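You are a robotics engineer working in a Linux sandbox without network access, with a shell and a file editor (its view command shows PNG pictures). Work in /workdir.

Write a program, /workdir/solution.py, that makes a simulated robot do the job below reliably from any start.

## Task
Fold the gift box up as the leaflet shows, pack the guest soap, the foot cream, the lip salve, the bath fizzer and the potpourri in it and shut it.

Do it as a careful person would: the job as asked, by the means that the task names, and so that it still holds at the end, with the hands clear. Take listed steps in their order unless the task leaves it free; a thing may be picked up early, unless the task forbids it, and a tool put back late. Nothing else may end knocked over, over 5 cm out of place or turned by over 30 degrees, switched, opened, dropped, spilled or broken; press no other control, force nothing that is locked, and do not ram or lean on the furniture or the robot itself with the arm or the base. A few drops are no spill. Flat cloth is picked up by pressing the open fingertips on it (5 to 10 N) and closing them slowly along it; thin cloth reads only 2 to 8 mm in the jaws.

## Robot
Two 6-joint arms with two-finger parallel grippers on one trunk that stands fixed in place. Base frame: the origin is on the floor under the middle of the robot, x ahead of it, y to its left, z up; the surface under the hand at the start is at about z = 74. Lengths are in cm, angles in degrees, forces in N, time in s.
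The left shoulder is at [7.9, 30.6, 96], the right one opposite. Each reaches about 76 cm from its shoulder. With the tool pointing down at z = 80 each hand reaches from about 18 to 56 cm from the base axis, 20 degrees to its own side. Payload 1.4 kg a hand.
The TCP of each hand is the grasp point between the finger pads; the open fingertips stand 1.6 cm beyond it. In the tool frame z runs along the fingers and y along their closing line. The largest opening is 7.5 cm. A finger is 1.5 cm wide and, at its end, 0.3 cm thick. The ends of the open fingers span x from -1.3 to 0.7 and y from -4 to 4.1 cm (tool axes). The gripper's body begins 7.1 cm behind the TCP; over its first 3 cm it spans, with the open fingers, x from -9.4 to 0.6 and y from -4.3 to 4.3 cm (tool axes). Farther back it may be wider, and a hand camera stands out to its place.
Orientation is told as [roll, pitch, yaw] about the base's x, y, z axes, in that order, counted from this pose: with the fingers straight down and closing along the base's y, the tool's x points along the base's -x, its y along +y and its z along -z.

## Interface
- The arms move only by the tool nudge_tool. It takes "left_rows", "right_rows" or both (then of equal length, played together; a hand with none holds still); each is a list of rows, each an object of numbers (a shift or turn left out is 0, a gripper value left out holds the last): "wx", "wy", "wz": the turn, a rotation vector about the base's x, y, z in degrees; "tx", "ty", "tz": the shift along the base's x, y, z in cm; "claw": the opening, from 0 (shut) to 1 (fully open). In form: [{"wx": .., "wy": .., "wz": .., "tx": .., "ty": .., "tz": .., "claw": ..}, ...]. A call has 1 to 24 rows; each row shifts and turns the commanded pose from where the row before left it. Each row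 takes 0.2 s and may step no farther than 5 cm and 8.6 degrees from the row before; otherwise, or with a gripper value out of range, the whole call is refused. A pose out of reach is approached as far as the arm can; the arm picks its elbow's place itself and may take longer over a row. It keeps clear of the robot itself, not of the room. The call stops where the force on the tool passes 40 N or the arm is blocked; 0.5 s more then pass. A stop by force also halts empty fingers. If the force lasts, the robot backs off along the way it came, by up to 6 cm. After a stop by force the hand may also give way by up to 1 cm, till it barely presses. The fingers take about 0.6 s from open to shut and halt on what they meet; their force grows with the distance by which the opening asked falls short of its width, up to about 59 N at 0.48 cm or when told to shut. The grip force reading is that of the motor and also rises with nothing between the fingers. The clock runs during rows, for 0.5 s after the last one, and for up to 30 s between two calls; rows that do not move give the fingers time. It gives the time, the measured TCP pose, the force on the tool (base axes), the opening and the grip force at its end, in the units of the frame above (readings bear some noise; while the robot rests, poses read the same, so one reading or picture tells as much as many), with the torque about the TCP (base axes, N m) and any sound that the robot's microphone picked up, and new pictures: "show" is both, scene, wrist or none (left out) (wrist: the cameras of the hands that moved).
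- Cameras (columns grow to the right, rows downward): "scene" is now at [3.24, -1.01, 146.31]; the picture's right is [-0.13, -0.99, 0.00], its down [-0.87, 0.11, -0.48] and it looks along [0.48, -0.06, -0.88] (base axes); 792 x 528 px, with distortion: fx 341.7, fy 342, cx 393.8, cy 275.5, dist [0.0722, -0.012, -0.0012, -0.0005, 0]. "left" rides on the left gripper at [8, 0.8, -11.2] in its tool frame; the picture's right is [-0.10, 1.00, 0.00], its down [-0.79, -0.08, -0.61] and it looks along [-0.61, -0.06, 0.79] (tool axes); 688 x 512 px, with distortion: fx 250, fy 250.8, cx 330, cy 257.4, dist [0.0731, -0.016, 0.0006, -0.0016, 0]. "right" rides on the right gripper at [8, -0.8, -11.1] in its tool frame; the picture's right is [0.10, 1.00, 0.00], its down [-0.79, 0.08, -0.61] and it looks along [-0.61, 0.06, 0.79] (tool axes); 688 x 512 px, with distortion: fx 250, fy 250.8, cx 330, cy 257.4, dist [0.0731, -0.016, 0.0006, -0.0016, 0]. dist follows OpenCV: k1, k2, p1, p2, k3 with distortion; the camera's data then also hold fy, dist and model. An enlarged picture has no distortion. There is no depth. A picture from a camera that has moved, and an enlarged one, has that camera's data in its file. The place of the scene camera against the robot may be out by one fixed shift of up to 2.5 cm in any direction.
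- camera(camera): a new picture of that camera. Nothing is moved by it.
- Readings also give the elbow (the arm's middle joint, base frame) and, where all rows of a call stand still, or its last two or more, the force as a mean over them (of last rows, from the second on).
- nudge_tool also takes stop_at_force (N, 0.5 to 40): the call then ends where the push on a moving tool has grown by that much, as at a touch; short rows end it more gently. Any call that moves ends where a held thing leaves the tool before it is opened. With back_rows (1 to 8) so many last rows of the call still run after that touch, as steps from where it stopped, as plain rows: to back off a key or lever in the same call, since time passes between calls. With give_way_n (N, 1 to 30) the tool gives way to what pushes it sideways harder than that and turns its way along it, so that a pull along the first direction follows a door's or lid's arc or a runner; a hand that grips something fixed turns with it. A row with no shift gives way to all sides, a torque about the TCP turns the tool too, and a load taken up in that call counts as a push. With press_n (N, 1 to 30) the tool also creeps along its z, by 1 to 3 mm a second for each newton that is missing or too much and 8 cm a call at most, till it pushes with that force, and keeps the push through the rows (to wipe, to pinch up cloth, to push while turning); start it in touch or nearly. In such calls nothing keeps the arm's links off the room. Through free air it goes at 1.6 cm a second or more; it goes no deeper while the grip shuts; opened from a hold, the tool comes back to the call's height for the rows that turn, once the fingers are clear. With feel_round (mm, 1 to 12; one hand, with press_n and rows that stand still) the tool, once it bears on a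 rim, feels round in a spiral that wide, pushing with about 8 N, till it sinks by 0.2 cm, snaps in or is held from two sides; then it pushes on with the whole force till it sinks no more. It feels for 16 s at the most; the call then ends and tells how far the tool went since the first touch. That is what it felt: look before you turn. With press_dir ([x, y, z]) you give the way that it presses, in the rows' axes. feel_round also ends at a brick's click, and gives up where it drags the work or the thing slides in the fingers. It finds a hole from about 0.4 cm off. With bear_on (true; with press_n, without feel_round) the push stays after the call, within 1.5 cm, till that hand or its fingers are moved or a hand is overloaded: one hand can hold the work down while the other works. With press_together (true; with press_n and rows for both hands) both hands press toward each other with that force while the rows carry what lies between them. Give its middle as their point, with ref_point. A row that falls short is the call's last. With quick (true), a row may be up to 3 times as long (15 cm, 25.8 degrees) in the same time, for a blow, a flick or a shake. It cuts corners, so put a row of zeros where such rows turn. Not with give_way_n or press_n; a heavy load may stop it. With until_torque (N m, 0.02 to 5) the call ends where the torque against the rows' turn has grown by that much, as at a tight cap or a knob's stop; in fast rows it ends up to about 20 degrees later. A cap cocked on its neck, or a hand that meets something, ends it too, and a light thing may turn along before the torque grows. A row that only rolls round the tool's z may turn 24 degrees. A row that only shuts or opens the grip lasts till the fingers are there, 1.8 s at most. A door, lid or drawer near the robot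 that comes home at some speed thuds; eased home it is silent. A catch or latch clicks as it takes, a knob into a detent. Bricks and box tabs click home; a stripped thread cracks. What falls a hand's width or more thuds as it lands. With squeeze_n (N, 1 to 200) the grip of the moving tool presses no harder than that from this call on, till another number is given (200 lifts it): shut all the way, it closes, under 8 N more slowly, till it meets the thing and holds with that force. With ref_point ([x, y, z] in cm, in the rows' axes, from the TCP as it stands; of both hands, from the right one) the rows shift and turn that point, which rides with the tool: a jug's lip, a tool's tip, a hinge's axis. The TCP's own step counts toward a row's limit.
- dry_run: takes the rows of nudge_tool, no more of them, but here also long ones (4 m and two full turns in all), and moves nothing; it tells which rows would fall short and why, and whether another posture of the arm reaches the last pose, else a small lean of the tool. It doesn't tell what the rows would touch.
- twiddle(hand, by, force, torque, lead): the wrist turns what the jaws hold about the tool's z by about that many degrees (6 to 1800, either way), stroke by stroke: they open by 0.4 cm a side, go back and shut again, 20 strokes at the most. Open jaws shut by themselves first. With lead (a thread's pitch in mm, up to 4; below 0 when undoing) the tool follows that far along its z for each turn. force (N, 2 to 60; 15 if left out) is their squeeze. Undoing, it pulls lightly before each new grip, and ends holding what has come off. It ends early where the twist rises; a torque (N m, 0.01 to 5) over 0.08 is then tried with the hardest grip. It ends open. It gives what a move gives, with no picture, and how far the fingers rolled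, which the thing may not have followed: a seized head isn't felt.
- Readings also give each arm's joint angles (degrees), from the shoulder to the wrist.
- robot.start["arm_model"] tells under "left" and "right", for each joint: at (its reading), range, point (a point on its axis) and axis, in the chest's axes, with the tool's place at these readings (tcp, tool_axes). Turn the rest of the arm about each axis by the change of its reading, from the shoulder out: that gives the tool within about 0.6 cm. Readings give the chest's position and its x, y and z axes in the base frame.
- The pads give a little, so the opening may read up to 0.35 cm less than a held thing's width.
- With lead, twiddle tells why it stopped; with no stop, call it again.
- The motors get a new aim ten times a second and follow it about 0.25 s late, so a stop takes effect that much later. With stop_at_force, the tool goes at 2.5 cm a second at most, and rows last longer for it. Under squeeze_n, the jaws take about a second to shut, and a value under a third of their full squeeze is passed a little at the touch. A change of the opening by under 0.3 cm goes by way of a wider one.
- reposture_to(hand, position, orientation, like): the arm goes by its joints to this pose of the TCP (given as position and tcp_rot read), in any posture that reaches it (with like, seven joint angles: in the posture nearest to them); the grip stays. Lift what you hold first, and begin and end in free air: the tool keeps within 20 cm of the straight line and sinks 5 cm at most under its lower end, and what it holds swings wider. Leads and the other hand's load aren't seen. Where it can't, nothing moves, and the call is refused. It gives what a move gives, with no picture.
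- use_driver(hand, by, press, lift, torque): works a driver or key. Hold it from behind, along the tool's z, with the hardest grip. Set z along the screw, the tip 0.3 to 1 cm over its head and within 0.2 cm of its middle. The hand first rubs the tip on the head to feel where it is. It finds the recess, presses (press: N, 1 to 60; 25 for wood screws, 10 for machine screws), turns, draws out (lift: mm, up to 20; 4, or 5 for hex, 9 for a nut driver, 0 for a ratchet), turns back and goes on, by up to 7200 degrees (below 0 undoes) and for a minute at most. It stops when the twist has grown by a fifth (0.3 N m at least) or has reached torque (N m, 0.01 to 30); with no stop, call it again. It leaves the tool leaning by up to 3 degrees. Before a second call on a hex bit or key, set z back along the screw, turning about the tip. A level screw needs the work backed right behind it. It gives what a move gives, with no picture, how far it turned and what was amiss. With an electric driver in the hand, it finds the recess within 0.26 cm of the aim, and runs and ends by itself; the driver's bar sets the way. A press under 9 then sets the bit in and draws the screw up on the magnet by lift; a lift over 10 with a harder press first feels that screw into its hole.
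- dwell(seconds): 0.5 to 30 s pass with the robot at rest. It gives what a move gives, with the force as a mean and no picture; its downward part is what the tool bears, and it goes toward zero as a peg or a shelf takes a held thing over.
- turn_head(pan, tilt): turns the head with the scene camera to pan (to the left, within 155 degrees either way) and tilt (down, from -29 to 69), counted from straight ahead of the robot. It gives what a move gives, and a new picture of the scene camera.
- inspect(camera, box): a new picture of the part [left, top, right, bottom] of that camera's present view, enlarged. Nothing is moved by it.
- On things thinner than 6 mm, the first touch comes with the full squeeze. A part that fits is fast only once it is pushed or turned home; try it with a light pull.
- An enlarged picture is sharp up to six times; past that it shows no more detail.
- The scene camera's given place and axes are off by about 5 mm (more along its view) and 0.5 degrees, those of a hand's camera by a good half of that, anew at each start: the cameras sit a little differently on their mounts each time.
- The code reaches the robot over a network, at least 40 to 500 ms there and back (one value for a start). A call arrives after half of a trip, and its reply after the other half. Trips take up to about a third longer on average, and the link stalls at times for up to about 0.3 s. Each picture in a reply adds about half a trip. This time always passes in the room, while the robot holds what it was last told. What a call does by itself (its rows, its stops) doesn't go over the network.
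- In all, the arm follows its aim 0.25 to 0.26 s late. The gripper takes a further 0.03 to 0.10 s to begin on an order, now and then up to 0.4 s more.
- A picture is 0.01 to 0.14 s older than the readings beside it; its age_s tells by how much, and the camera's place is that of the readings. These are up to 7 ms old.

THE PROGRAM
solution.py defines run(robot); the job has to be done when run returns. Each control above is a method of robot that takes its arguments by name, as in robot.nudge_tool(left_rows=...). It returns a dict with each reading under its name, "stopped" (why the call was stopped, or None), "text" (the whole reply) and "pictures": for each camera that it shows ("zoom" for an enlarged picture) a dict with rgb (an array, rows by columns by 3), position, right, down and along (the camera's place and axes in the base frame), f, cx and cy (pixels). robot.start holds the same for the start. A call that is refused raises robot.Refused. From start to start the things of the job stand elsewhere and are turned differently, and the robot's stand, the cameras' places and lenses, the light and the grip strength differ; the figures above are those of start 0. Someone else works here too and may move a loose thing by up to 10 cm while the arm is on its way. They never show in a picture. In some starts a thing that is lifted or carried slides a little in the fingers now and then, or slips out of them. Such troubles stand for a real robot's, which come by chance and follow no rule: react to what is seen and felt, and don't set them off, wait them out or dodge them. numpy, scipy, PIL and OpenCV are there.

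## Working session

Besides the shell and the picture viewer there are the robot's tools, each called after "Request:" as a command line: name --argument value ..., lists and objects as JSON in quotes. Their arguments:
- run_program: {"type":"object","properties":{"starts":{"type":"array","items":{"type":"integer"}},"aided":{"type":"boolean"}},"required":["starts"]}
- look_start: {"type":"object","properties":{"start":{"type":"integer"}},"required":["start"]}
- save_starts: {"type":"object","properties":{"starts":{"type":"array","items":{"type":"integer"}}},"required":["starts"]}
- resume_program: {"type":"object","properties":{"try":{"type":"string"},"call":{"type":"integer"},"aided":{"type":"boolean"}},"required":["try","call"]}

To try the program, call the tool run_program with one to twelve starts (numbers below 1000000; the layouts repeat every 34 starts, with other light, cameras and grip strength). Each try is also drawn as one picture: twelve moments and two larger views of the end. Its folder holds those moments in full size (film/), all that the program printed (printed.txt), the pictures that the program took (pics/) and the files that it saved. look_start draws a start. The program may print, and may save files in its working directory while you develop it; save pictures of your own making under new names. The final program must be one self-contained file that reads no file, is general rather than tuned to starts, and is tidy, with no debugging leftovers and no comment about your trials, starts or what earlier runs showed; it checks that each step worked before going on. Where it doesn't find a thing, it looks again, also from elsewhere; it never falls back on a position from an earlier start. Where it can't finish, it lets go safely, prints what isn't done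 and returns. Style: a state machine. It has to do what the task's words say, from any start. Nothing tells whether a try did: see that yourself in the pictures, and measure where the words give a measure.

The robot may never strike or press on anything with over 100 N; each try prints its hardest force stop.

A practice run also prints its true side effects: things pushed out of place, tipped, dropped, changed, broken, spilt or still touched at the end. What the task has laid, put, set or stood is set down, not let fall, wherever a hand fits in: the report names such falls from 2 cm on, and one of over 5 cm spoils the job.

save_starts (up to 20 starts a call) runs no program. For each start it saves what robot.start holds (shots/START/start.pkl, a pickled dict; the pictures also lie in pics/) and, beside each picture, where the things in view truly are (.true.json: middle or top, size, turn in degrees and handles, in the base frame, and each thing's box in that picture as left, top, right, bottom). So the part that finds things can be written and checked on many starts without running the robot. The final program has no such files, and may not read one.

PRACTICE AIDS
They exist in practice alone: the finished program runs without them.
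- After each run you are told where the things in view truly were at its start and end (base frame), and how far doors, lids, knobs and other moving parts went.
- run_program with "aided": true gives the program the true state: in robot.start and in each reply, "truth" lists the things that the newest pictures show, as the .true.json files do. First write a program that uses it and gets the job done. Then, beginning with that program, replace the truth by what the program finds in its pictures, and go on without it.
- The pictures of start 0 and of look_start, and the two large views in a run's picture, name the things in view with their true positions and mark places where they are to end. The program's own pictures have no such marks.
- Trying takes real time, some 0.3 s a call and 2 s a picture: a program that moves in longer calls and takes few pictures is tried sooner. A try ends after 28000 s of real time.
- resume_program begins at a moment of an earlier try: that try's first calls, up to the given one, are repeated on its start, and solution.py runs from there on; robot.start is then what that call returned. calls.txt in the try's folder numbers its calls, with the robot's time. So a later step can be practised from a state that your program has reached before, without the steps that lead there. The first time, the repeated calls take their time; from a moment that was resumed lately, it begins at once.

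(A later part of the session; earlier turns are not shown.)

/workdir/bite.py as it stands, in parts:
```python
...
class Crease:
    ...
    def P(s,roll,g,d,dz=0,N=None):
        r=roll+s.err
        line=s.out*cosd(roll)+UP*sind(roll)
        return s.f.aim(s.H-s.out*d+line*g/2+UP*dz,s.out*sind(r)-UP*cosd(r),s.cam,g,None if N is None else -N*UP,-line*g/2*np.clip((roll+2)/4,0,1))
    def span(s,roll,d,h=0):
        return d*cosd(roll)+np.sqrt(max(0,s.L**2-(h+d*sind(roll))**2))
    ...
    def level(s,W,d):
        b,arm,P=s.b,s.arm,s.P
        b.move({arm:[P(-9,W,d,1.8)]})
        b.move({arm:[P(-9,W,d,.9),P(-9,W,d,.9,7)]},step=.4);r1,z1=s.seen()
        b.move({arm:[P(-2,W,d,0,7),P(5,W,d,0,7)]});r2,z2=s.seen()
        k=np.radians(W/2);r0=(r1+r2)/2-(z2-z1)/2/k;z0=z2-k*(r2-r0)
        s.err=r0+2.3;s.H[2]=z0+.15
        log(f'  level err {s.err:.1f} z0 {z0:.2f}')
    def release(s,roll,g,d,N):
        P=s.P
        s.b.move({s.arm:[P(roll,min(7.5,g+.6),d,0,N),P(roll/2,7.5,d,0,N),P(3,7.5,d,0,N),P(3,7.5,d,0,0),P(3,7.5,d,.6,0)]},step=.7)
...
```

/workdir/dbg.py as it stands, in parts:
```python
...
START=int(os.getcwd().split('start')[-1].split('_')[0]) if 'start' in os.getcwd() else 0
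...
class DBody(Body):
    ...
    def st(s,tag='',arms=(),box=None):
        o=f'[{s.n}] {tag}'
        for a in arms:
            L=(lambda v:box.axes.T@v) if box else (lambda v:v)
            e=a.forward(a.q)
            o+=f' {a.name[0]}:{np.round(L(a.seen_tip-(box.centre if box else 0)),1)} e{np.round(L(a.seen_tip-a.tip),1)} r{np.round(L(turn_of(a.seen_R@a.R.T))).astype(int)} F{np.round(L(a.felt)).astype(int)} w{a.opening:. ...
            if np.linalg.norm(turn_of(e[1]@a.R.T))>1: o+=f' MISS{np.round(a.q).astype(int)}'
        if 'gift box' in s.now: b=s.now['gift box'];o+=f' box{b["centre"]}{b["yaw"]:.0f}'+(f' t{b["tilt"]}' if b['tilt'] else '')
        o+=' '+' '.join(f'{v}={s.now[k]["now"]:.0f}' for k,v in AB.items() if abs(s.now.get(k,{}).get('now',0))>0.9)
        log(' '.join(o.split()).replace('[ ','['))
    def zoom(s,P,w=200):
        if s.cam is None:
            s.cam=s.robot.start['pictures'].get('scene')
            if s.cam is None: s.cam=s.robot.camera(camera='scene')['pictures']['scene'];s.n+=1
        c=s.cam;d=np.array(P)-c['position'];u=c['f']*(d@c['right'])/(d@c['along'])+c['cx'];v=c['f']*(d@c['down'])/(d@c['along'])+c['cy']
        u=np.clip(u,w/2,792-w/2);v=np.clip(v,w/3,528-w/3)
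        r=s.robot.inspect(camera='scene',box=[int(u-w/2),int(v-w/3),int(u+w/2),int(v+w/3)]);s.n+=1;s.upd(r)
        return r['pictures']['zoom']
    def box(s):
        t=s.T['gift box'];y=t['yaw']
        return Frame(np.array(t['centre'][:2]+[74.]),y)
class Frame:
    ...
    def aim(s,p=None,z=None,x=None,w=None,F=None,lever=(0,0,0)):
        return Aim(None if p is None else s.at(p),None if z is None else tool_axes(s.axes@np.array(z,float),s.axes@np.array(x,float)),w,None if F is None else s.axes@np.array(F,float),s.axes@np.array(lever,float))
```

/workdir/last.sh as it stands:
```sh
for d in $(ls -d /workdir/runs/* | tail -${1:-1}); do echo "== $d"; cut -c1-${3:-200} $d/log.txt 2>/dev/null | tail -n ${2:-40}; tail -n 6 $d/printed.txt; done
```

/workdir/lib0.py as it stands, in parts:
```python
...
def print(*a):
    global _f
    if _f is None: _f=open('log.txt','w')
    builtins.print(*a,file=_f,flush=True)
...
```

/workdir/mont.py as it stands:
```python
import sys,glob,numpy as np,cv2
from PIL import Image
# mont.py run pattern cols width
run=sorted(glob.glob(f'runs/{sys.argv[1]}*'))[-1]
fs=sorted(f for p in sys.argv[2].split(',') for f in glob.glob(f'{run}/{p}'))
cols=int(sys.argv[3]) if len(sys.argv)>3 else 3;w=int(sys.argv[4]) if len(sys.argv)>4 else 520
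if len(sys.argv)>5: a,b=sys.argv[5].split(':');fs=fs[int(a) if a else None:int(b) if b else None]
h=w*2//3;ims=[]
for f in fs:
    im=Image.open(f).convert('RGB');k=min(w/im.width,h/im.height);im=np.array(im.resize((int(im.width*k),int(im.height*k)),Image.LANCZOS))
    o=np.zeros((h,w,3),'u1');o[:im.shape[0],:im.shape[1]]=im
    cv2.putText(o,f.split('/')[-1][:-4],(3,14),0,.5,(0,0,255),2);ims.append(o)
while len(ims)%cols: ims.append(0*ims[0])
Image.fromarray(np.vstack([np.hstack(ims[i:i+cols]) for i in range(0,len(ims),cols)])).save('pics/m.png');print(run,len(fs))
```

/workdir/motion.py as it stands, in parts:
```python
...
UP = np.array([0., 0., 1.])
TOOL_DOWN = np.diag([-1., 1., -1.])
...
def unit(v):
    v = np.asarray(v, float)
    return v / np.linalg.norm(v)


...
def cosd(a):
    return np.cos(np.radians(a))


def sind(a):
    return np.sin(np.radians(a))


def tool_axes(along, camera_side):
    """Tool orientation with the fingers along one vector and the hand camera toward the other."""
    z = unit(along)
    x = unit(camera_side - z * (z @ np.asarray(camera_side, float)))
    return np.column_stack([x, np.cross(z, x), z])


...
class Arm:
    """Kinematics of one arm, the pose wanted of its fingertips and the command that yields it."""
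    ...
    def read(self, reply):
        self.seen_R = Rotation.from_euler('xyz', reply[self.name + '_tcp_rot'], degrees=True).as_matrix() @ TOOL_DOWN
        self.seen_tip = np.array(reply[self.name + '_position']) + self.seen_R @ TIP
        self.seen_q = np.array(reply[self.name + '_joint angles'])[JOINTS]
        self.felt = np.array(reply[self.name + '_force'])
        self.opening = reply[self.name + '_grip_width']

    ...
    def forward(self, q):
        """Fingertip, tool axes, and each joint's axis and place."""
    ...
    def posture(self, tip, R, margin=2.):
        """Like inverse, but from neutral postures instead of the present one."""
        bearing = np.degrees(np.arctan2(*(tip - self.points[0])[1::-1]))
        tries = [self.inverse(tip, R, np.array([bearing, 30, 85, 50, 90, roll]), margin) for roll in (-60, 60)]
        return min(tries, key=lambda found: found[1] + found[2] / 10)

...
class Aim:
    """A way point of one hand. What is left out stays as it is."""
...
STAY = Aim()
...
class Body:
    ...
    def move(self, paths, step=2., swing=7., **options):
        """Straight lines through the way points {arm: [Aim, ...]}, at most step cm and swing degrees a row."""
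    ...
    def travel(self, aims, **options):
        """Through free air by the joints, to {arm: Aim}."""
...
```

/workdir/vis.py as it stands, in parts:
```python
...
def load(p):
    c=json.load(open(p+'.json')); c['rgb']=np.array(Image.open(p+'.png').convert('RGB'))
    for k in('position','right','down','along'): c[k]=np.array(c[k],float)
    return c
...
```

```bash
cd /workdir && sh last.sh 3 50 170
```

```text
== /workdir/runs/023_start1
N,slide 21 0.8
  level err 0.7 z0 0.12
[6] bite1 r:[-9.9 -4.1 1.5] e[0.3 -0.1 -0.5] r[0 -2 0] F[-5 -3 20] w5.5 box[37.4, 1.5, 74.1]5 Ls=19
left side 18.9
[9] bite2 r:[-9.2 -3.8 1.6] e[-0.6 0.2 -0.5] r[2 -3 -1] F[-12 -5 18] w5.2 MISS[42 68 57 86 66 -59] box[38.1, 1.9, 74.1]6 Ls=20
[10] closed r:[-7.8 -3.8 0.3] e[-0.6 0.2 -0.5] r[2 -5 -2] F[-15 -6 19] w1.6 MISS[41 71 53 86 66 -59] box[38.1, 1.9, 74.1]6 Ls=20
[11] rest r:[-10.9 -4.1 0.8] e[-0.5 -0.1 -0.3] r[-1 1 0] F[2 2 -3] w7.5 box[38.6, 1.9, 74.1]6 Ls=20
  !! 16 {'stopped': 'stopped in row 5 (left hand): the force on the tool passed its limit at 40 N (the readings are from after the stop); the commanded pose is now the me
[16] TROUBLE box[38.6, 1.9, 74.1]6
  level err -0.0 z0 0.04
[22] bite1 l:[8.3 23.9 1.2] e[-1.1 -0.1 -0.5] r[0 3 0] F[-5 -2 30] w4.7 box[38.6, 1.9, 74.2]6 Ls=20
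right lid wing 0.4
  level err 0.2 z0 0.04
[29] bite1 l:[-8.8 23.4 1.1] e[0.6 0.4 -0.7] r[0 -1 -1] F[-3 0 19] w4.6 box[38.6, 1.8, 74.2]6 Ls=20 Lw=1
left lid wing 1.1
  level err -0.1 z0 0.02
[36] bite1 l:[-0.2 31.9 1. ] e[-0.2 -0.8 -0.7] r[-3 0 1] F[1 0 21] w4.5 box[38.6, 1.9, 74.2]6 Lw=1
lid flap 0.2
== /workdir/runs/023_start35
N,slide 16 0.8
  level err 0.7 z0 0.13
[6] bite1 r:[-10. -4.1 1.7] e[0.3 -0.1 -0.4] r[1 -2 1] F[-7 -4 16] w5.5 box[37.6, 1.6, 74.1]5 Ls=2
left side 1.7
  !! 11 {'stopped': 'stopped in row 3 (left hand): the force on the tool passed its limit at 40 N (the readings are from after the stop); the commanded pose is now the me
[11] TROUBLE box[37.6, 1.6, 74.1]5
  level err 1.2 z0 0.30
[17] bite1 l:[8.2 22.8 2.1] e[-1.2 -1.2 0.1] r[-3 3 -2] F[-1 -2 17] w4.6 box[37.6, 1.6, 74.2]5 Ls=2
right lid wing 0.3
  level err 1.2 z0 1.08
[24] bite1 l:[-6.6 21. 1.3] e[2.8 -2. -1.5] r[-6 -8 0] F[-6 0 8] w4.7 box[37.6, 1.6, 74.2]5 Ls=2
left lid wing 0.1
  level err 3.7 z0 0.69
[31] bite1 l:[-0.1 31.2 1.4] e[-0.1 -1.6 -1. ] r[-2 -1 2] F[-4 4 8] w4.5 box[37.6, 1.7, 74.2]5
lid flap 0.1
== /workdir/runs/023_start69
N,slide 21 0.4
  level err 2.2 z0 0.22
[6] bite1 r:[-9.4 -4.3 1.6] e[0.6 -0.3 -0.6] r[1 -4 1] F[-4 -2 20] w5.8 MISS[43 67 60 86 65 -59] box[37.3, 1.5, 74.1]5
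left side 0.1
  level err 16.6 z0 -0.50
[14] bite1 l:[9.2 2.8 2.2] e[-0.7 -1.2 0.7] r[0 0 -1] F[-7 -1 27] w5.7 box[37.6, 1.4, 74.1]5
right side 0.2
  level err -0.2 z0 0.07
[21] bite1 l:[8.2 23.8 1.4] e[-0.9 -0.2 -0.4] r[0 2 0] F[-2 0 27] w5.0 box[37.6, 1.5, 74.2]5
right lid wing 0.4
  level err -0.0 z0 0.07
[28] bite1 l:[-8.9 23.4 1.2] e[0.2 0.4 -0.6] r[1 -1 -1] F[-5 3 19] w5.0 box[37.6, 1.5, 74.2]5
left lid wing 0.3
  level err -0.2 z0 0.02
[35] bite1 l:[-0.2 31.7 1. ] e[-0.2 -0.7 -0.7] r[-2 0 1] F[-3 1 20] w4.8 box[37.6, 1.4, 74.2]5 flap=16
lid flap 16.2
[38] bite2 l:[-0.1 30.9 1.1] e[-0.1 0.5 -0.6] r[0 0 1] F[-3 8 16] w4.5 box[37.6, 0.4, 74.2]5 flap=58
[39] closed l:[0. 30.2 1.4] e[0. 0.7 0.4] r[1 0 0] F[-4 7 20] w2.7 box[37.6, -1.2, 74.2]4 flap=52
[40] rest l:[-0.3 32.6 0.9] e[-0.3 0.1 -0.1] r[0 1 0] F[3 0 -4] w7.5 box[37.5, -1.2, 74.1]4 flap=24
```

```bash
cd /workdir
python3 - <<'E'
s=open('dbg.py').read()
s=s.replace("    def box(s):","""    def tipzoom(s,arm,y,w=120):
        sg=arm.side;d=np.array([0.3,y,1.2])-[8,.8*sg,-11.15];r=np.array([-.1*sg,1,0]);dn=np.array([-.79,-.08*sg,-.61]);al=np.array([-.61,-.06*sg,.79])
        u=330+250*(d@r)/(d@al);v=257+250*(d@dn)/(d@al)
        r=s.robot.inspect(camera=arm.name,box=[int(u-w/2),int(v-w/3),int(u+w/2),int(v+w/3)]);s.n+=1
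    def box(s):""")
s=s.replace("w{a.opening:.1f}'","w{a.opening:.2f} g{s.reply[a.name+\"_grasp_force\"]:.0f}'")
open('dbg.py','w').write(s)
E
cat > solution.py <<'E'
import sys; sys.path.insert(0,'/workdir')
from bite import *
def run(robot):
    b=DBody(robot);v=START//34
    park=lambda a:Aim([28,36*a.side,94],TOOL_DOWN)
    b.travel({a:park(a) for a in b.arms})
    f=b.box();arm=b.right
    if v==0:
      for p in([0,-4,.3],[-1,-37,0]):
        b.travel({arm:f.aim(p+5*UP,-UP,[-1,0,0],6.5)})
        b.move({arm:[f.aim(p+UP)]});b.move({arm:[f.aim(p),Aim(force=-16*UP)]},step=.4)
        for S in(4,8,12,16,22,30,40):
            b.move({arm:[Aim(width=0),STAY,STAY]},squeeze_n=S);b.st(f'S{S}',[arm],f)
            if arm.opening<3: break
        b.move({arm:[Aim(force=0*UP),Aim(arm.tip+6*UP)]})
    for arm,name,out,cam,H,L,S in [(b.right,'left side',[-1,0,0],[0,-1,0],[-8.66,-4,.3],5.14,[20,0,12][v]),
            (b.left,'left lid wing',[-1,0,0],[0,1,0],[-8.2,23,.3],4.3,[12,0,20][v])]:
        try:
            c=Crease(b,arm,b.box(),out,cam,H,L);P=c.P;N=20
            W=L+2.2;d=1.7
            b.travel({arm:P(-9,W,d,6)});c.level(W,d)
            def Z(a): a.values=(*a.values[:2],0,a.values[3]);return a
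            b.move({arm:[P(-2.5,W,d,0,7),P(-2.5,W,d,0,N),Aim(width=0),STAY,STAY]},squeeze_n=S);c.st('sq')
            d=arm.opening+.1-L;sg=np.sign(arm.R[:,1]@c.f.axes@c.out)
            b.tipzoom(arm,sg*3)
            for r in(0,2,4,6,9,12,16,22):
                b.move({arm:[Z(P(r,c.span(r,d),d,0,N))]});c.st(f'r{r}')
                if r in(2,6,12): b.tipzoom(arm,sg*3)
            c.release(22,arm.opening,d,N)
        except Trouble as e: b.st('TROUBLE')
        b.move({arm:[Aim(width=7.5),Aim(arm.tip+7*UP)]})
        if arm is b.right: b.travel({arm:park(arm)})
E
```

```text
(no output)
```

Request:
run_program --starts '[1,69]' --aided true

```text
start 1: the program ran to its end; ended at 109 s after 57 calls; force stops 0; side effects: none; picture: runs/024_start1/film.png
truly, at the start (base frame, cm): gift box middle [37.3, 1.4, 74.1], turned 5.0 degrees; guest soap middle [28.0, -28.6, 75.0], turned 35.0 degrees; gift box inside top [37.3, 1.6, 74.3], turned 5.0 degrees; foot cream middle [46.4, -26.6, 75.0], turned -51.0 degrees; lip salve middle [44.1, -41.9, 74.8], turned 8.0 degrees; bath fizzer middle [41.1, 45.9, 75.0], turned -169.0 degrees; potpourri middle [58.6, 37.3, 75.0], turned 101.0 degrees; gift box lid flap middle [34.3, 35.0, 74.1], turned to 0.0 degrees (shut 90.0, open 0.0); gift box lid middle [35.3, 24.3, 74.1], turned to 0.0 degrees (shut 90.0, open 0.0); gift box right lid wing middle [45.4, 25.5, 74.1], turned to 0.0 degrees (shut 90.0, open 0.0); gift box left lid wing middle [25.1, 23.7, 74.1], turned to 0.0 degrees (shut 90.0, open 0.0); gift box inner wall middle [38.8, -15.9, 74.1], turned to 0.0 degrees (shut 90.0, open 0.0); gift box back wall middle [36.2, 13.1, 74.1], turned to -0.0 degrees (shut 90.0, open 0.0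); gift box left front ear middle [27.1, -11.2, 74.1], turned to -0.0 degrees (shut 90.0, open 0.0); gift box wall top middle [38.5, -13.1, 74.1], turned to -0.0 degrees (shut 90.0, open 0.0); gift box right back ear middle [47.4, 14.1, 74.1], turned to 0.0 degrees (shut 90.0, open 0.0)
truly, at the end (base frame, cm): gift box middle [36.8, 0.8, 74.2], turned 6.0 degrees; guest soap middle [28.0, -28.6, 75.0], turned 35.0 degrees; gift box inside top [36.8, 0.9, 74.3], turned 6.0 degrees; foot cream middle [46.4, -26.6, 75.0], turned -51.0 degrees; lip salve middle [44.1, -41.9, 74.8], turned 8.0 degrees; bath fizzer middle [41.1, 45.9, 75.0], turned -169.0 degrees; potpourri middle [58.6, 37.3, 75.0], turned 101.0 degrees; gift box left lid wing middle [24.3, 22.9, 74.2], turned to 0.4 degrees (shut 90.0, open 0.0); gift box lid middle [34.5, 23.6, 74.1], turned to 0.1 degrees (shut 90.0, open 0.0); gift box left back ear middle [24.5, 11.3, 74.2], turned to 0.6 degrees (shut 90.0, open 0.0); gift box lid flap middle [33.4, 34.3, 74.2], turned to 0.5 degrees (shut 90.0, open 0.0); gift box back wall middle [35.6, 12.4, 74.2], turned to -0.1 degrees (shut 90.0, open 0.0); gift box right lid wing middle [44.6, 24.9, 74.2], turned to 0.1 degrees (shut 90.0, open 0.0); gift box right back ear middle [46.8, 13.5, 74.2], turned to 0.1 degrees (shut 90.0, open 0.0); gift box left side middle [25.6, -0.3, 74.2], turned to 0.1 degrees (shut 90.0, open 0.0); gift box inner wall middle [38.5, -16.6, 74.2], turned to -0.0 degrees (shut 90.0, open 0.0)
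truly, parts that move: gift box lid flap turns from 90 (shut) to 0 (open) degrees: 0 at the start, 0 to 0.5 on the way, 0.5 at the end; gift box lid turns from 90 (shut) to 0 (open) degrees: 0 at the start, 0 to 0.2 on the way, 0.1 at the end; gift box right lid wing turns from 90 (shut) to 0 (open) degrees: 0 at the start, 0 to 0.1 on the way, 0.1 at the end; gift box left lid wing turns from 90 (shut) to 0 (open) degrees: 0 at the start, 0 to 0.4 on the way, 0.4 at the end; gift box inner wall turns from 90 (shut) to 0 (open) degrees: 0 at the start, 0 to 0 on the way, -0 at the end; gift box back wall turns from 90 (shut) to 0 (open) degrees: -0 at the start, -0.2 to 0.1 on the way, -0.1 at the end; gift box left front ear turns from 90 (shut) to 0 (open) degrees: -0 at the start, -0 to 0.3 on the way, 0.3 at the end; gift box wall top turns from 90 (shut) to 0 (open) degrees: -0 at the start, -0 to -0 on the way, -0 at the end

start 69: the program ran to its end; ended at 58 s after 40 calls; force stops 0; side effects: none; picture: runs/024_start69/film.png
truly, at the start (base frame, cm): gift box middle [37.3, 1.4, 74.1], turned 5.0 degrees; guest soap middle [28.0, -28.6, 75.0], turned 35.0 degrees; gift box inside top [37.3, 1.6, 74.3], turned 5.0 degrees; foot cream middle [46.4, -26.6, 75.0], turned -51.0 degrees; lip salve middle [44.1, -41.9, 74.8], turned 8.0 degrees; bath fizzer middle [41.1, 45.9, 75.0], turned -169.0 degrees; potpourri middle [58.6, 37.3, 75.0], turned 101.0 degrees; gift box left front ear middle [27.1, -11.2, 74.1], turned to -0.0 degrees (shut 90.0, open 0.0); gift box inner wall middle [38.8, -15.9, 74.1], turned to 0.0 degrees (shut 90.0, open 0.0); gift box wall top middle [38.5, -13.1, 74.1], turned to -0.0 degrees (shut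 90.0, open 0.0); gift box back wall middle [36.2, 13.1, 74.1], turned to -0.0 degrees (shut 90.0, open 0.0); gift box left back ear middle [25.1, 12.1, 74.1], turned to 0.0 degrees (shut 90.0, open 0.0); gift box front wall middle [38.3, -10.2, 74.1], turned to -0.0 degrees (shut 90.0, open 0.0); gift box lid middle [35.3, 24.3, 74.1], turned to 0.0 degrees (shut 90.0, open 0.0); gift box left lid wing middle [25.1, 23.7, 74.1], turned to 0.0 degrees (shut 90.0, open 0.0); gift box left side middle [26.1, 0.5, 74.1], turned to 0.0 degrees (shut 90.0, open 0.0)
truly, at the end (base frame, cm): gift box middle [36.9, 1.3, 74.2], turned 6.0 degrees; guest soap middle [28.0, -28.6, 75.0], turned 35.0 degrees; gift box inside top [36.9, 1.5, 74.3], turned 6.0 degrees; foot cream middle [46.4, -26.6, 75.0], turned -51.0 degrees; lip salve middle [44.1, -41.9, 74.8], turned 8.0 degrees; bath fizzer middle [41.1, 45.9, 75.0], turned -169.0 degrees; potpourri middle [58.6, 37.3, 75.0], turned 101.0 degrees; gift box left lid wing middle [24.3, 23.3, 74.2], turned to 0.1 degrees (shut 90.0, open 0.0); gift box lid middle [34.5, 24.1, 74.1], turned to 0.1 degrees (shut 90.0, open 0.0); gift box left back ear middle [24.6, 11.7, 74.6], turned to 0.0 degrees (shut 90.0, open 0.0); gift box lid flap middle [33.3, 34.8, 74.2], turned to 0.1 degrees (shut 90.0, open 0.0); gift box back wall middle [35.7, 12.9, 74.2], turned to -0.1 degrees (shut 90.0, open 0.0); gift box right lid wing middle [44.6, 25.5, 74.2], turned to 0.0 degrees (shut 90.0, open 0.0); gift box left side middle [25.8, 0.1, 74.6], turned to 10.9 degrees (shut 90.0, open 0.0); gift box right back ear middle [46.8, 14.1, 74.2], turned to 0.0 degrees (shut 90.0, open 0.0); gift box inner wall middle [38.8, -16.1, 74.2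], turned to -0.0 degrees (shut 90.0, open 0.0)
truly, parts that move: gift box left front ear turns from 90 (shut) to 0 (open) degrees: -0 at the start, -0 to -0 on the way, 0 at the end; gift box inner wall turns from 90 (shut) to 0 (open) degrees: 0 at the start, 0 to 0 on the way, -0 at the end; gift box wall top turns from 90 (shut) to 0 (open) degrees: -0 at the start, -0 to -0 on the way, -0 at the end; gift box back wall turns from 90 (shut) to 0 (open) degrees: -0 at the start, -0.1 to -0 on the way, -0.1 at the end; gift box left back ear turns from 90 (shut) to 0 (open) degrees: 0 at the start, 0 to 0 on the way, 0 at the end; gift box front wall turns from 90 (shut) to 0 (open) degrees: -0 at the start, -0 to -0 on the way, 0 at the end; gift box lid turns from 90 (shut) to 0 (open) degrees: 0 at the start, 0 to 0.1 on the way, 0.1 at the end; gift box left lid wing turns from 90 (shut) to 0 (open) degrees: 0 at the start, 0 to 1.7 on the way, 0.1 at the end
```

```bash
cd /workdir && sh last.sh 2 50 150; python3 mont.py 024_start1 'pics/*zoom.png' 4 400
```

```text
== /workdir/runs/024_start1
[5] S4 r:[-0.1 -3.2 0.1] e[-0.1 0.8 -0.2] r[2 0 0] F[0 0 17] w4.22 g4 box[37.3, 1.2, 74.1]5
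[6] S8 r:[-0. -3.2 0.2] e[-0. 0.8 -0.1] r[2 0 0] F[3 1 16] w3.92 g4 box[37.4, 1.1, 74.1]5
[7] S12 r:[0. -3.1 0.2] e[0. 0.9 -0.1] r[2 0 0] F[-2 -1 15] w2.38 g2 box[37.4, 1.0, 74.1]5
[12] S4 r:[-1. -37. -0.3] e[0. 0. -0.3] r[1 0 0] F[0 0 16] w6.28 g7 box[37.4, 0.9, 74.1]5
[13] S8 r:[-1. -37. -0.3] e[0. 0. -0.3] r[1 0 0] F[1 1 17] w6.28 g6 box[37.4, 0.9, 74.1]5
[14] S12 r:[-1. -37. -0.3] e[0. 0. -0.3] r[1 0 0] F[1 0 17] w5.96 g8 box[37.4, 0.9, 74.1]5
[15] S16 r:[-0.9 -36.9 -0.3] e[0.1 0.1 -0.3] r[1 0 0] F[0 0 9] w5.12 g5 box[37.4, 0.9, 74.1]5
[16] S22 r:[-0.9 -37. -0.3] e[0.1 -0. -0.3] r[1 0 0] F[2 0 15] w3.38 g7 box[37.4, 0.9, 74.1]5
[17] S30 r:[-0.8 -37. -0.3] e[0.2 -0. -0.3] r[1 0 0] F[-2 0 17] w0.60 g8 box[37.4, 0.9, 74.1]5
  level err 2.1 z0 0.22
[23] sq r:[-10.8 -3.5 0.1] e[-0.2 0.5 -0.1] r[1 0 0] F[0 0 18] w0.00 g32 box[37.7, 1.1, 74.2]5
[25] r0 r:[-11.1 -3.3 0.2] e[2.7 0.7 -0.2] r[2 -5 0] F[6 0 14] w0.00 g31 box[37.7, 1.1, 74.2]5
[26] r2 r:[-11. -3.4 0.1] e[2.7 0.6 -0.3] r[1 -6 1] F[1 -2 16] w0.00 g31 box[37.7, 1.1, 74.2]5
[28] r4 r:[-11. -3.4 0.1] e[2.8 0.6 -0.3] r[0 -6 1] F[0 -3 17] w0.00 g31 box[37.7, 1.1, 74.2]5
[29] r6 r:[-10.9 -3.4 0.1] e[2.8 0.6 -0.3] r[0 -6 1] F[-1 -2 18] w0.00 g31 box[37.7, 1.1, 74.2]5
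[31] r9 r:[-10.9 -3.4 0.1] e[2.8 0.6 -0.3] r[1 -6 1] F[-1 -2 17] w0.00 g31 box[37.7, 1.1, 74.2]5
[32] r12 r:[-10.9 -3.4 0.1] e[2.9 0.6 -0.3] r[0 -7 1] F[-1 -2 17] w0.00 g31 box[37.7, 1.1, 74.2]5
[34] r16 r:[-10.8 -3.4 0. ] e[2.9 0.6 -0.4] r[1 -7 1] F[0 -4 19] w0.00 g32 box[37.7, 1.1, 74.2]5
[35] r22 r:[-10.8 -3.5 -0. ] e[3. 0.5 -0.4] r[1 -7 2] F[-2 -3 21] w0.00 g32 box[37.7, 1.1, 74.2]5
  !! 36 {'right hand out of reach, approached as far as the arm can': "row 6 (row 6: the arm would meet the robot's body; short by 1.3 cm and 1.0 degr
[36] TROUBLE box[37.6, 1.1, 74.2]5
  level err 0.1 z0 0.07
[43] sq l:[-10.1 23.1 0.1] e[-0.3 0.1 -0. ] r[0 0 1] F[-1 0 16] w5.88 g12 box[37.3, 1.0, 74.2]5
[45] r0 l:[-9.3 23.1 0.1] e[0.2 0.1 -0.1] r[0 0 0] F[1 1 14] w3.88 g0 box[37.2, 0.9, 74.2]5
[46] r2 l:[-8.7 22.8 0.1] e[0.9 -0.2 -0.2] r[0 -1 0] F[2 0 13] w0.00 g12 box[36.6, 0.7, 74.2]6
[48] r4 l:[-8.6 22.8 0.1] e[0.9 -0.2 -0.4] r[0 -2 -1] F[0 1 14] w0.00 g11 box[36.6, 0.7, 74.2]6
[49] r6 l:[-8.6 22.8 0.1] e[0.9 -0.2 -0.5] r[0 -2 -1] F[0 1 11] w0.00 g12 box[36.6, 0.7, 74.2]6
[51] r9 l:[-8.6 22.8 0. ] e[0.8 -0.2 -0.7] r[0 -2 -1] F[-1 1 11] w0.00 g12 box[36.6, 0.7, 74.2]6
[52] r12 l:[-8.5 22.9 0. ] e[0.9 -0.1 -0.8] r[0 -2 -1] F[0 1 12] w0.00 g12 box[36.6, 0.7, 74.2]6
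[54] r16 l:[-8.5 22.9 -0. ] e[0.9 -0.1 -1.1] r[-1 -2 -1] F[-2 1 10] w0.00 g12 box[36.6, 0.7, 74.2]6
[55] r22 l:[-8.3 23. -0.1] e[0.9 -0. -1.4] r[-1 -2 -1] F[-4 1 10] w0.00 g12 box[36.6, 0.7, 74.2]6
== /workdir/runs/024_start69
  level err 1.2 z0 0.13
[6] sq r:[-10.8 -4. -0. ] e[-0.1 -0. -0.1] r[0 0 0] F[1 2 18] w7.16 g8 box[37.3, 1.5, 74.1]5
[8] r0 r:[-10.7 -4.1 0.1] e[-0.5 -0.1 -0.2] r[-1 0 0] F[-5 -1 18] w7.16 g7 box[37.3, 1.5, 74.1]5 Ls=4
[9] r2 r:[-10.7 -4.1 0.3] e[-0.5 -0.1 -0.2] r[-1 1 0] F[-5 -3 20] w7.12 g14 box[37.3, 1.5, 74.1]5 Ls=8
[11] r4 r:[-10.6 -4.1 0.4] e[-0.5 -0.1 -0.2] r[-1 1 0] F[-4 -1 18] w7.10 g13 box[37.3, 1.5, 74.1]5 Ls=11
[12] r6 r:[-10.6 -4.1 0.5] e[-0.4 -0.1 -0.2] r[-1 1 0] F[-4 -2 18] w7.08 g12 box[37.3, 1.5, 74.1]5 Ls=14
[14] r9 r:[-10.5 -4.1 0.7] e[-0.4 -0.1 -0.2] r[-1 1 0] F[-5 -3 20] w7.04 g10 box[37.3, 1.5, 74.1]5 Ls=18
[15] r12 r:[-10.4 -4.2 0.8] e[-0.4 -0.2 -0.2] r[-1 0 0] F[-3 2 20] w7.00 g8 box[37.3, 1.5, 74.1]5 Ls=22
[17] r16 r:[-10.3 -4.1 1.1] e[-0.3 -0.1 -0.2] r[0 0 0] F[-5 -2 19] w6.86 g8 box[37.3, 1.5, 74.1]5 Ls=28
[18] r22 r:[-9.5 -4.2 1. ] e[0.3 -0.2 -0.6] r[0 0 0] F[-1 0 19] w5.36 g0 box[37.3, 1.5, 74.1]5 Ls=11
  level err 0.1 z0 0.07
[26] sq l:[-10.9 23.2 0.1] e[-1.2 0.2 -0. ] r[0 2 2] F[-4 0 20] w4.04 g16 box[37.3, 1.4, 74.2]5 Ls=11 Lw=2
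[28] r0 l:[-10.5 22.9 0.1] e[-0.1 -0.1 -0.1] r[0 0 0] F[1 1 9] w2.18 g0 box[37.1, 1.3, 74.2]5 Ls=11
[29] r2 l:[-10. 22.8 0.1] e[0.4 -0.2 -0.2] r[0 -1 -1] F[2 0 12] w0.32 g4 box[37.0, 1.3, 74.2]6 Ls=11
[31] r4 l:[-9.9 22.9 0.1] e[0.5 -0.1 -0.3] r[0 -1 0] F[-1 1 14] w0.00 g40 box[37.0, 1.3, 74.2]6 Ls=11
[32] r6 l:[-9.9 22.9 0. ] e[0.5 -0.1 -0.4] r[-1 -1 -1] F[-1 0 13] w0.00 g41 box[37.0, 1.3, 74.2]6 Ls=11
[34] r9 l:[-9.8 22.9 0. ] e[0.6 -0.1 -0.5] r[-1 -1 -1] F[0 1 13] w0.00 g40 box[37.0, 1.3, 74.2]6 Ls=11
[35] r12 l:[-9.8 22.9 -0. ] e[0.6 -0.1 -0.7] r[0 -1 -1] F[-1 0 13] w0.00 g40 box[37.0, 1.3, 74.2]6 Ls=11
[37] r16 l:[-9.7 22.9 -0.1] e[0.6 -0.1 -0.9] r[-1 -2 -1] F[-3 0 13] w0.00 g40 box[37.0, 1.3, 74.2]6 Ls=11
[38] r22 l:[-9.7 23. -0.2] e[0.6 -0. -1.2] r[0 -2 -1] F[-3 2 12] w0.00 g40 box[37.0, 1.3, 74.2]6 Ls=11
  !! 39 {'stopped': 'stopped in row 10 (left hand): the arm was blocked (hand on something outside); the commanded pose is now the measured one', 'sto
[39] TROUBLE box[36.9, 1.3, 74.2]6 Ls=11
runs/024_start1 8
```

View /workdir/pics/m.png

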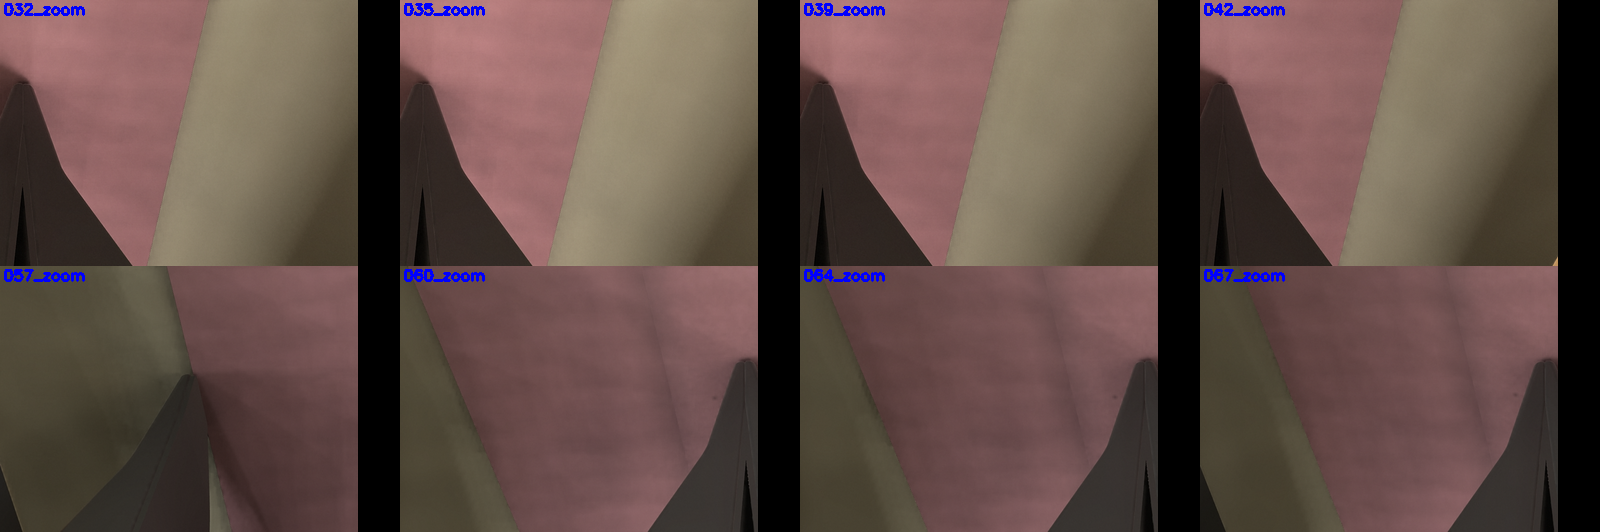

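```bash
cd /workdir
cat > kin.py <<'E'
import pickle,numpy as np
from motion import *
np.set_printoptions(suppress=True,precision=1,linewidth=200)
st=pickle.load(open('/workdir/shots/1/start.pkl','rb'))
L,R=Arm(st,'left'),Arm(st,'right')
E
python3 - <<'E'
from kin import *
tip,M,ax,pts=R.forward(R.q)
print(R.q,R.low,R.high);print(pts);print((pts-tip)@M);print(ax@M)
# far side / near side tilt ranges
for name,arm,s,y in[('far L',L,1,6),('far R',R,1,-5),('near R',R,-1,-5),('near R',R,-1,5),('near L',L,-1,6)]:
  for bx,by in[(34,0),(38,0),(38,-8),(42,0),(42,-8)]:
    o=[]
    for cam in(1,-1):
      for p in([13.8*s,y,0],[7.3*s,y,15],[8*s,y,2]):
        ok=[t for t in range(-60,61,5) if (lambda r:r[1]<.2 and r[2]<1.5)(arm.posture(np.array([bx,by,74])+p,tool_axes([-s*sind(t),0,-cosd(t)],np.array([0,cam,0.]))))]
        o.append((ok[0],ok[-1]) if ok else None)
    print(name,y,(bx,by),o)
E
```

```text
[-34.7   4.3  94.2  81.1  90.4 -34.6] [-148.  -88.   15.  -88.    2. -118.] [173. 118. 175.  88. 178. 118.]
[[  6.  -30.   91.9]
 [  7.6 -31.1  96. ]
 [  9.3 -32.3 122.3]
 [ 29.9 -46.6 124.6]
 [ 33.2 -48.8 117.3]
 [ 30.  -46.6 113.7]]
[[ 19.9  16.8   6.9]
 [ 18.3  15.6   2.8]
 [ 16.6  14.2 -23.5]
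 [ -4.1  -0.  -25.6]
 [ -7.4  -2.2 -18.2]
 [ -4.1  -0.  -14.7]]
[[-0.  -0.  -1. ]
 [-0.6  0.8 -0. ]
 [-0.6  0.8 -0. ]
 [-0.6  0.8 -0. ]
 [ 0.8  0.6 -0. ]
 [-0.   0.   1. ]]
far L 6 (34, 0) [(-60, 10), (-60, 5), (-60, 20), (-60, 15), (-60, 10), (-60, 25)]
far L 6 (38, 0) [(-60, 0), (-60, 0), (-60, 10), (-60, 10), (-60, 5), (-60, 20)]
far L 6 (38, -8) [(-60, -15), (-60, -10), (-60, 0), (-60, -55), None, None]
far L 6 (42, 0) [(-60, -10), (-60, -5), (-60, 0), (-60, 0), (-60, 0), (-60, 10)]
far L 6 (42, -8) [(-60, -25), (-60, -20), (-60, -10), (-60, -50), (-60, -60), (-60, -60)]
far R -5 (34, 0) [(-60, 15), None, (-60, 25), (-60, 5), (-60, 5), (-60, 15)]
far R -5 (38, 0) [(-60, 5), (-60, 5), (-60, 15), (-60, -5), (-60, 0), (-60, 10)]
far R -5 (38, -8) [(-60, 10), (-60, 10), (-60, 20), (-60, 5), (-60, 5), (-60, 15)]
far R -5 (42, 0) [(-60, 0), (-60, 0), (-60, 10), (-60, -10), (-60, -5), (-60, 0)]
far R -5 (42, -8) [(-60, 5), (-60, 5), (-60, 15), (-60, 0), (-60, 0), (-60, 10)]
near R -5 (34, 0) [(-60, -50), None, (-50, -40), (-55, 60), (-25, 60), (-45, 60)]
near R -5 (38, 0) [(-55, -45), None, (-45, -35), (-50, 60), (-20, 60), (-40, 60)]
near R -5 (38, -8) [(-60, -20), (-30, 0), (-50, -5), (-55, 60), (-25, 60), (-45, 60)]
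near R -5 (42, 0) [(-50, -35), None, (-40, -30), (-45, 60), (-15, 60), (-30, 60)]
near R -5 (42, -8) [(-55, -10), (-25, 60), (-40, 10), (-50, 60), (-20, 60), (-35, 60)]
near R 5 (34, 0) [None, None, None, (-45, 60), (-15, 60), (-35, 60)]
near R 5 (38, 0) [None, None, None, (-40, 60), (-5, 60), (-25, 60)]
near R 5 (38, -8) [(-55, -45), None, (-45, -40), (-50, 60), (-20, 60), (-35, 60)]
near R 5 (42, 0) [None, None, None, (-30, 60), (0, 60), (-15, 60)]
near R 5 (42, -8) [(-50, -40), None, (-35, -35), (-40, 60), (-15, 60), (-30, 60)]
near L 6 (34, 0) [(-55, 60), (-25, 60), (-45, 60), (-60, -45), None, (-50, -40)]
near L 6 (38, 0) [(-50, 60), (-20, 60), (-40, 60), (-55, -40), None, (-45, -30)]
near L 6 (38, -8) [(-40, 60), (-10, 60), (-30, 60), None, None, None]
near L 6 (42, 0) [(-45, 60), (-15, 60), (-30, 60), (-50, -35), None, (-40, -25)]
near L 6 (42, -8) [(-35, 60), (-5, 60), (-25, 60), None, None, None]
```

```bash
cd /workdir && cat > steps.py <<'E'
from dbg import *
X,Y=np.eye(3)[:2]
class Fold:
    """hand poses in the plane across one hinge"""
    def __init__(s,b,arm,f,out,cam,along,lean=0):
        s.b,s.arm,s.f,s.out,s.cam,s.along,s.lean=b,arm,f,out,cam,along,lean
    def dir(s,a): return s.out*cosd(a)+UP*sind(a)
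    def pose(s,p,tilt,w=None,F=None):
        u=s.dir(90-tilt)
        return s.f.aim(s.along+p+u*.9*abs(sind(s.lean)),-(u*cosd(s.lean)+s.cam*sind(s.lean)),s.cam,w,F)
    def outer(s,p,tilt,w,F=None): return s.pose(p-s.dir(-tilt)*w/2,tilt,w,F)
    def seen(s): return s.f.axes.T@(s.arm.seen_tip-s.f.centre)
    def st(s,t): s.b.st(t,[s.arm],s.f)
    def lift(s,reach,radius,slope,tilt,H=4):
        b,arm,out=s.b,s.arm,s.out
        p=out*(reach+1.3)
        b.travel({arm:s.outer(p+6*UP,7,7.5)})
        b.move({arm:[s.outer(p+UP,7,7.5)]})
        b.move({arm:[s.outer(p,7,7.5),s.outer(p,7,7.5,-3*UP),s.outer(out*(reach-1),7,7.5,-2*UP-H*out),STAY]},step=.4);s.st('touch')
        x=s.seen()@out+3.72
        pivot=out*(min(x,reach)-radius)+.15*UP
        def at(a,t,e,off,w,F): return s.outer(pivot+s.dir(a)*(radius-off)-s.dir(90-t)*e,t,w,F)
        b.move({arm:[at(0,7,.15,1,7.5,-H*out),at(8,5,.15,1,7.5,-H*out+UP*.5)]},step=.6);s.st('8')
        b.move({arm:[at(14,7,.2,1,7.5,-H/2*out+UP),at(20,12,.3,1,7.5,UP),at((20+slope)/2,(12+tilt)/2,1.6,.5,5.5,UP),at(slope,tilt,3,0,3.5,UP)]},step=1);s.st('up')
        b.move({arm:[at(slope,tilt,3,0,0,UP),STAY,STAY]},step=.4,squeeze_n=200);s.st('grip')
    def held(s,hinge,a,rho=1.9): return s.pose(hinge+s.dir(a)*rho,90-a,0,0*UP)
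def hold(b,arm,f,p,N=14,lean=20,F=0*UP):
    P=f.at(p);d=unit((P-arm.points[0])*[1,1,0])
    R=tool_axes(d*sind(lean)-UP*cosd(lean),-d)
    b.travel({arm:Aim(P+8*UP,R,0)})
    b.move({arm:[Aim(P+1.3*UP)]})
    b.move({arm:[Aim(P+.4*UP),Aim(force=-N*UP+f.axes@F)]},step=.4)
def unhold(b,arm,h=8): b.move({arm:[Aim(force=0*UP),Aim(arm.tip+h*UP)]})
park=lambda a:Aim([28,36*a.side,94],TOOL_DOWN)
E
cat > solution.py <<'E'
import sys; sys.path.insert(0,'/workdir')
from steps import *
def run(robot):
    b=DBody(robot);v=START//34;L,R=b.left,b.right
    b.travel({a:park(a) for a in b.arms})
    try:
        f=b.box()
        hold(b,L,f,[11.5,5,.3],F=-2*X);b.st('hold',[L],f)
        n=Fold(b,R,f,-X,-Y,0*Y,[0,15,15][v]);n.lift(13.8,22.5,35,25)
        b.zoom(f.at(0,5,5),300)
        b.move({L:[Aim(force=0*UP),Aim(L.tip+4*UP),Aim(L.tip+[-2,15,14])]})
        Hn=-8.66*X+.3*UP
        b.move({R:[n.held(Hn+3*UP,75),n.held(Hn,90)]});n.st('90')
        b.move({R:[n.held(Hn,115),n.held(Hn,136)]});n.st('136')
        b.move({R:[n.held(Hn-2*X,100),n.held(Hn-3*X,80)]});n.st('80')
        f=b.box()
        m=Fold(b,L,f,X,Y,6*Y,[0,15,15][v]);m.lift(13.8,22.5,38,20)
        b.zoom(f.at(0,5,5),300)
        b.move({R:[Aim(width=2),STAY,Aim(R.tip+8*UP)]});b.travel({R:park(R)})
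        Hf=10*X+.3*UP
        b.move({L:[m.held(Hf+3*UP,80),m.held(Hf,95)]});m.st('95')
        b.move({L:[m.held(Hf,115),m.held(Hf,140)]});m.st('140')
        b.move({L:[m.held(Hf,100),m.held(Hf,78),Aim(width=2),STAY,Aim(L.tip+8*UP)]});m.st('rest')
        b.travel({L:park(L)});b.zoom(f.at(0,5,5),300);b.st('end')
    except Trouble as e: b.st('TROUBLE')
E
```

```text
(no output)
```

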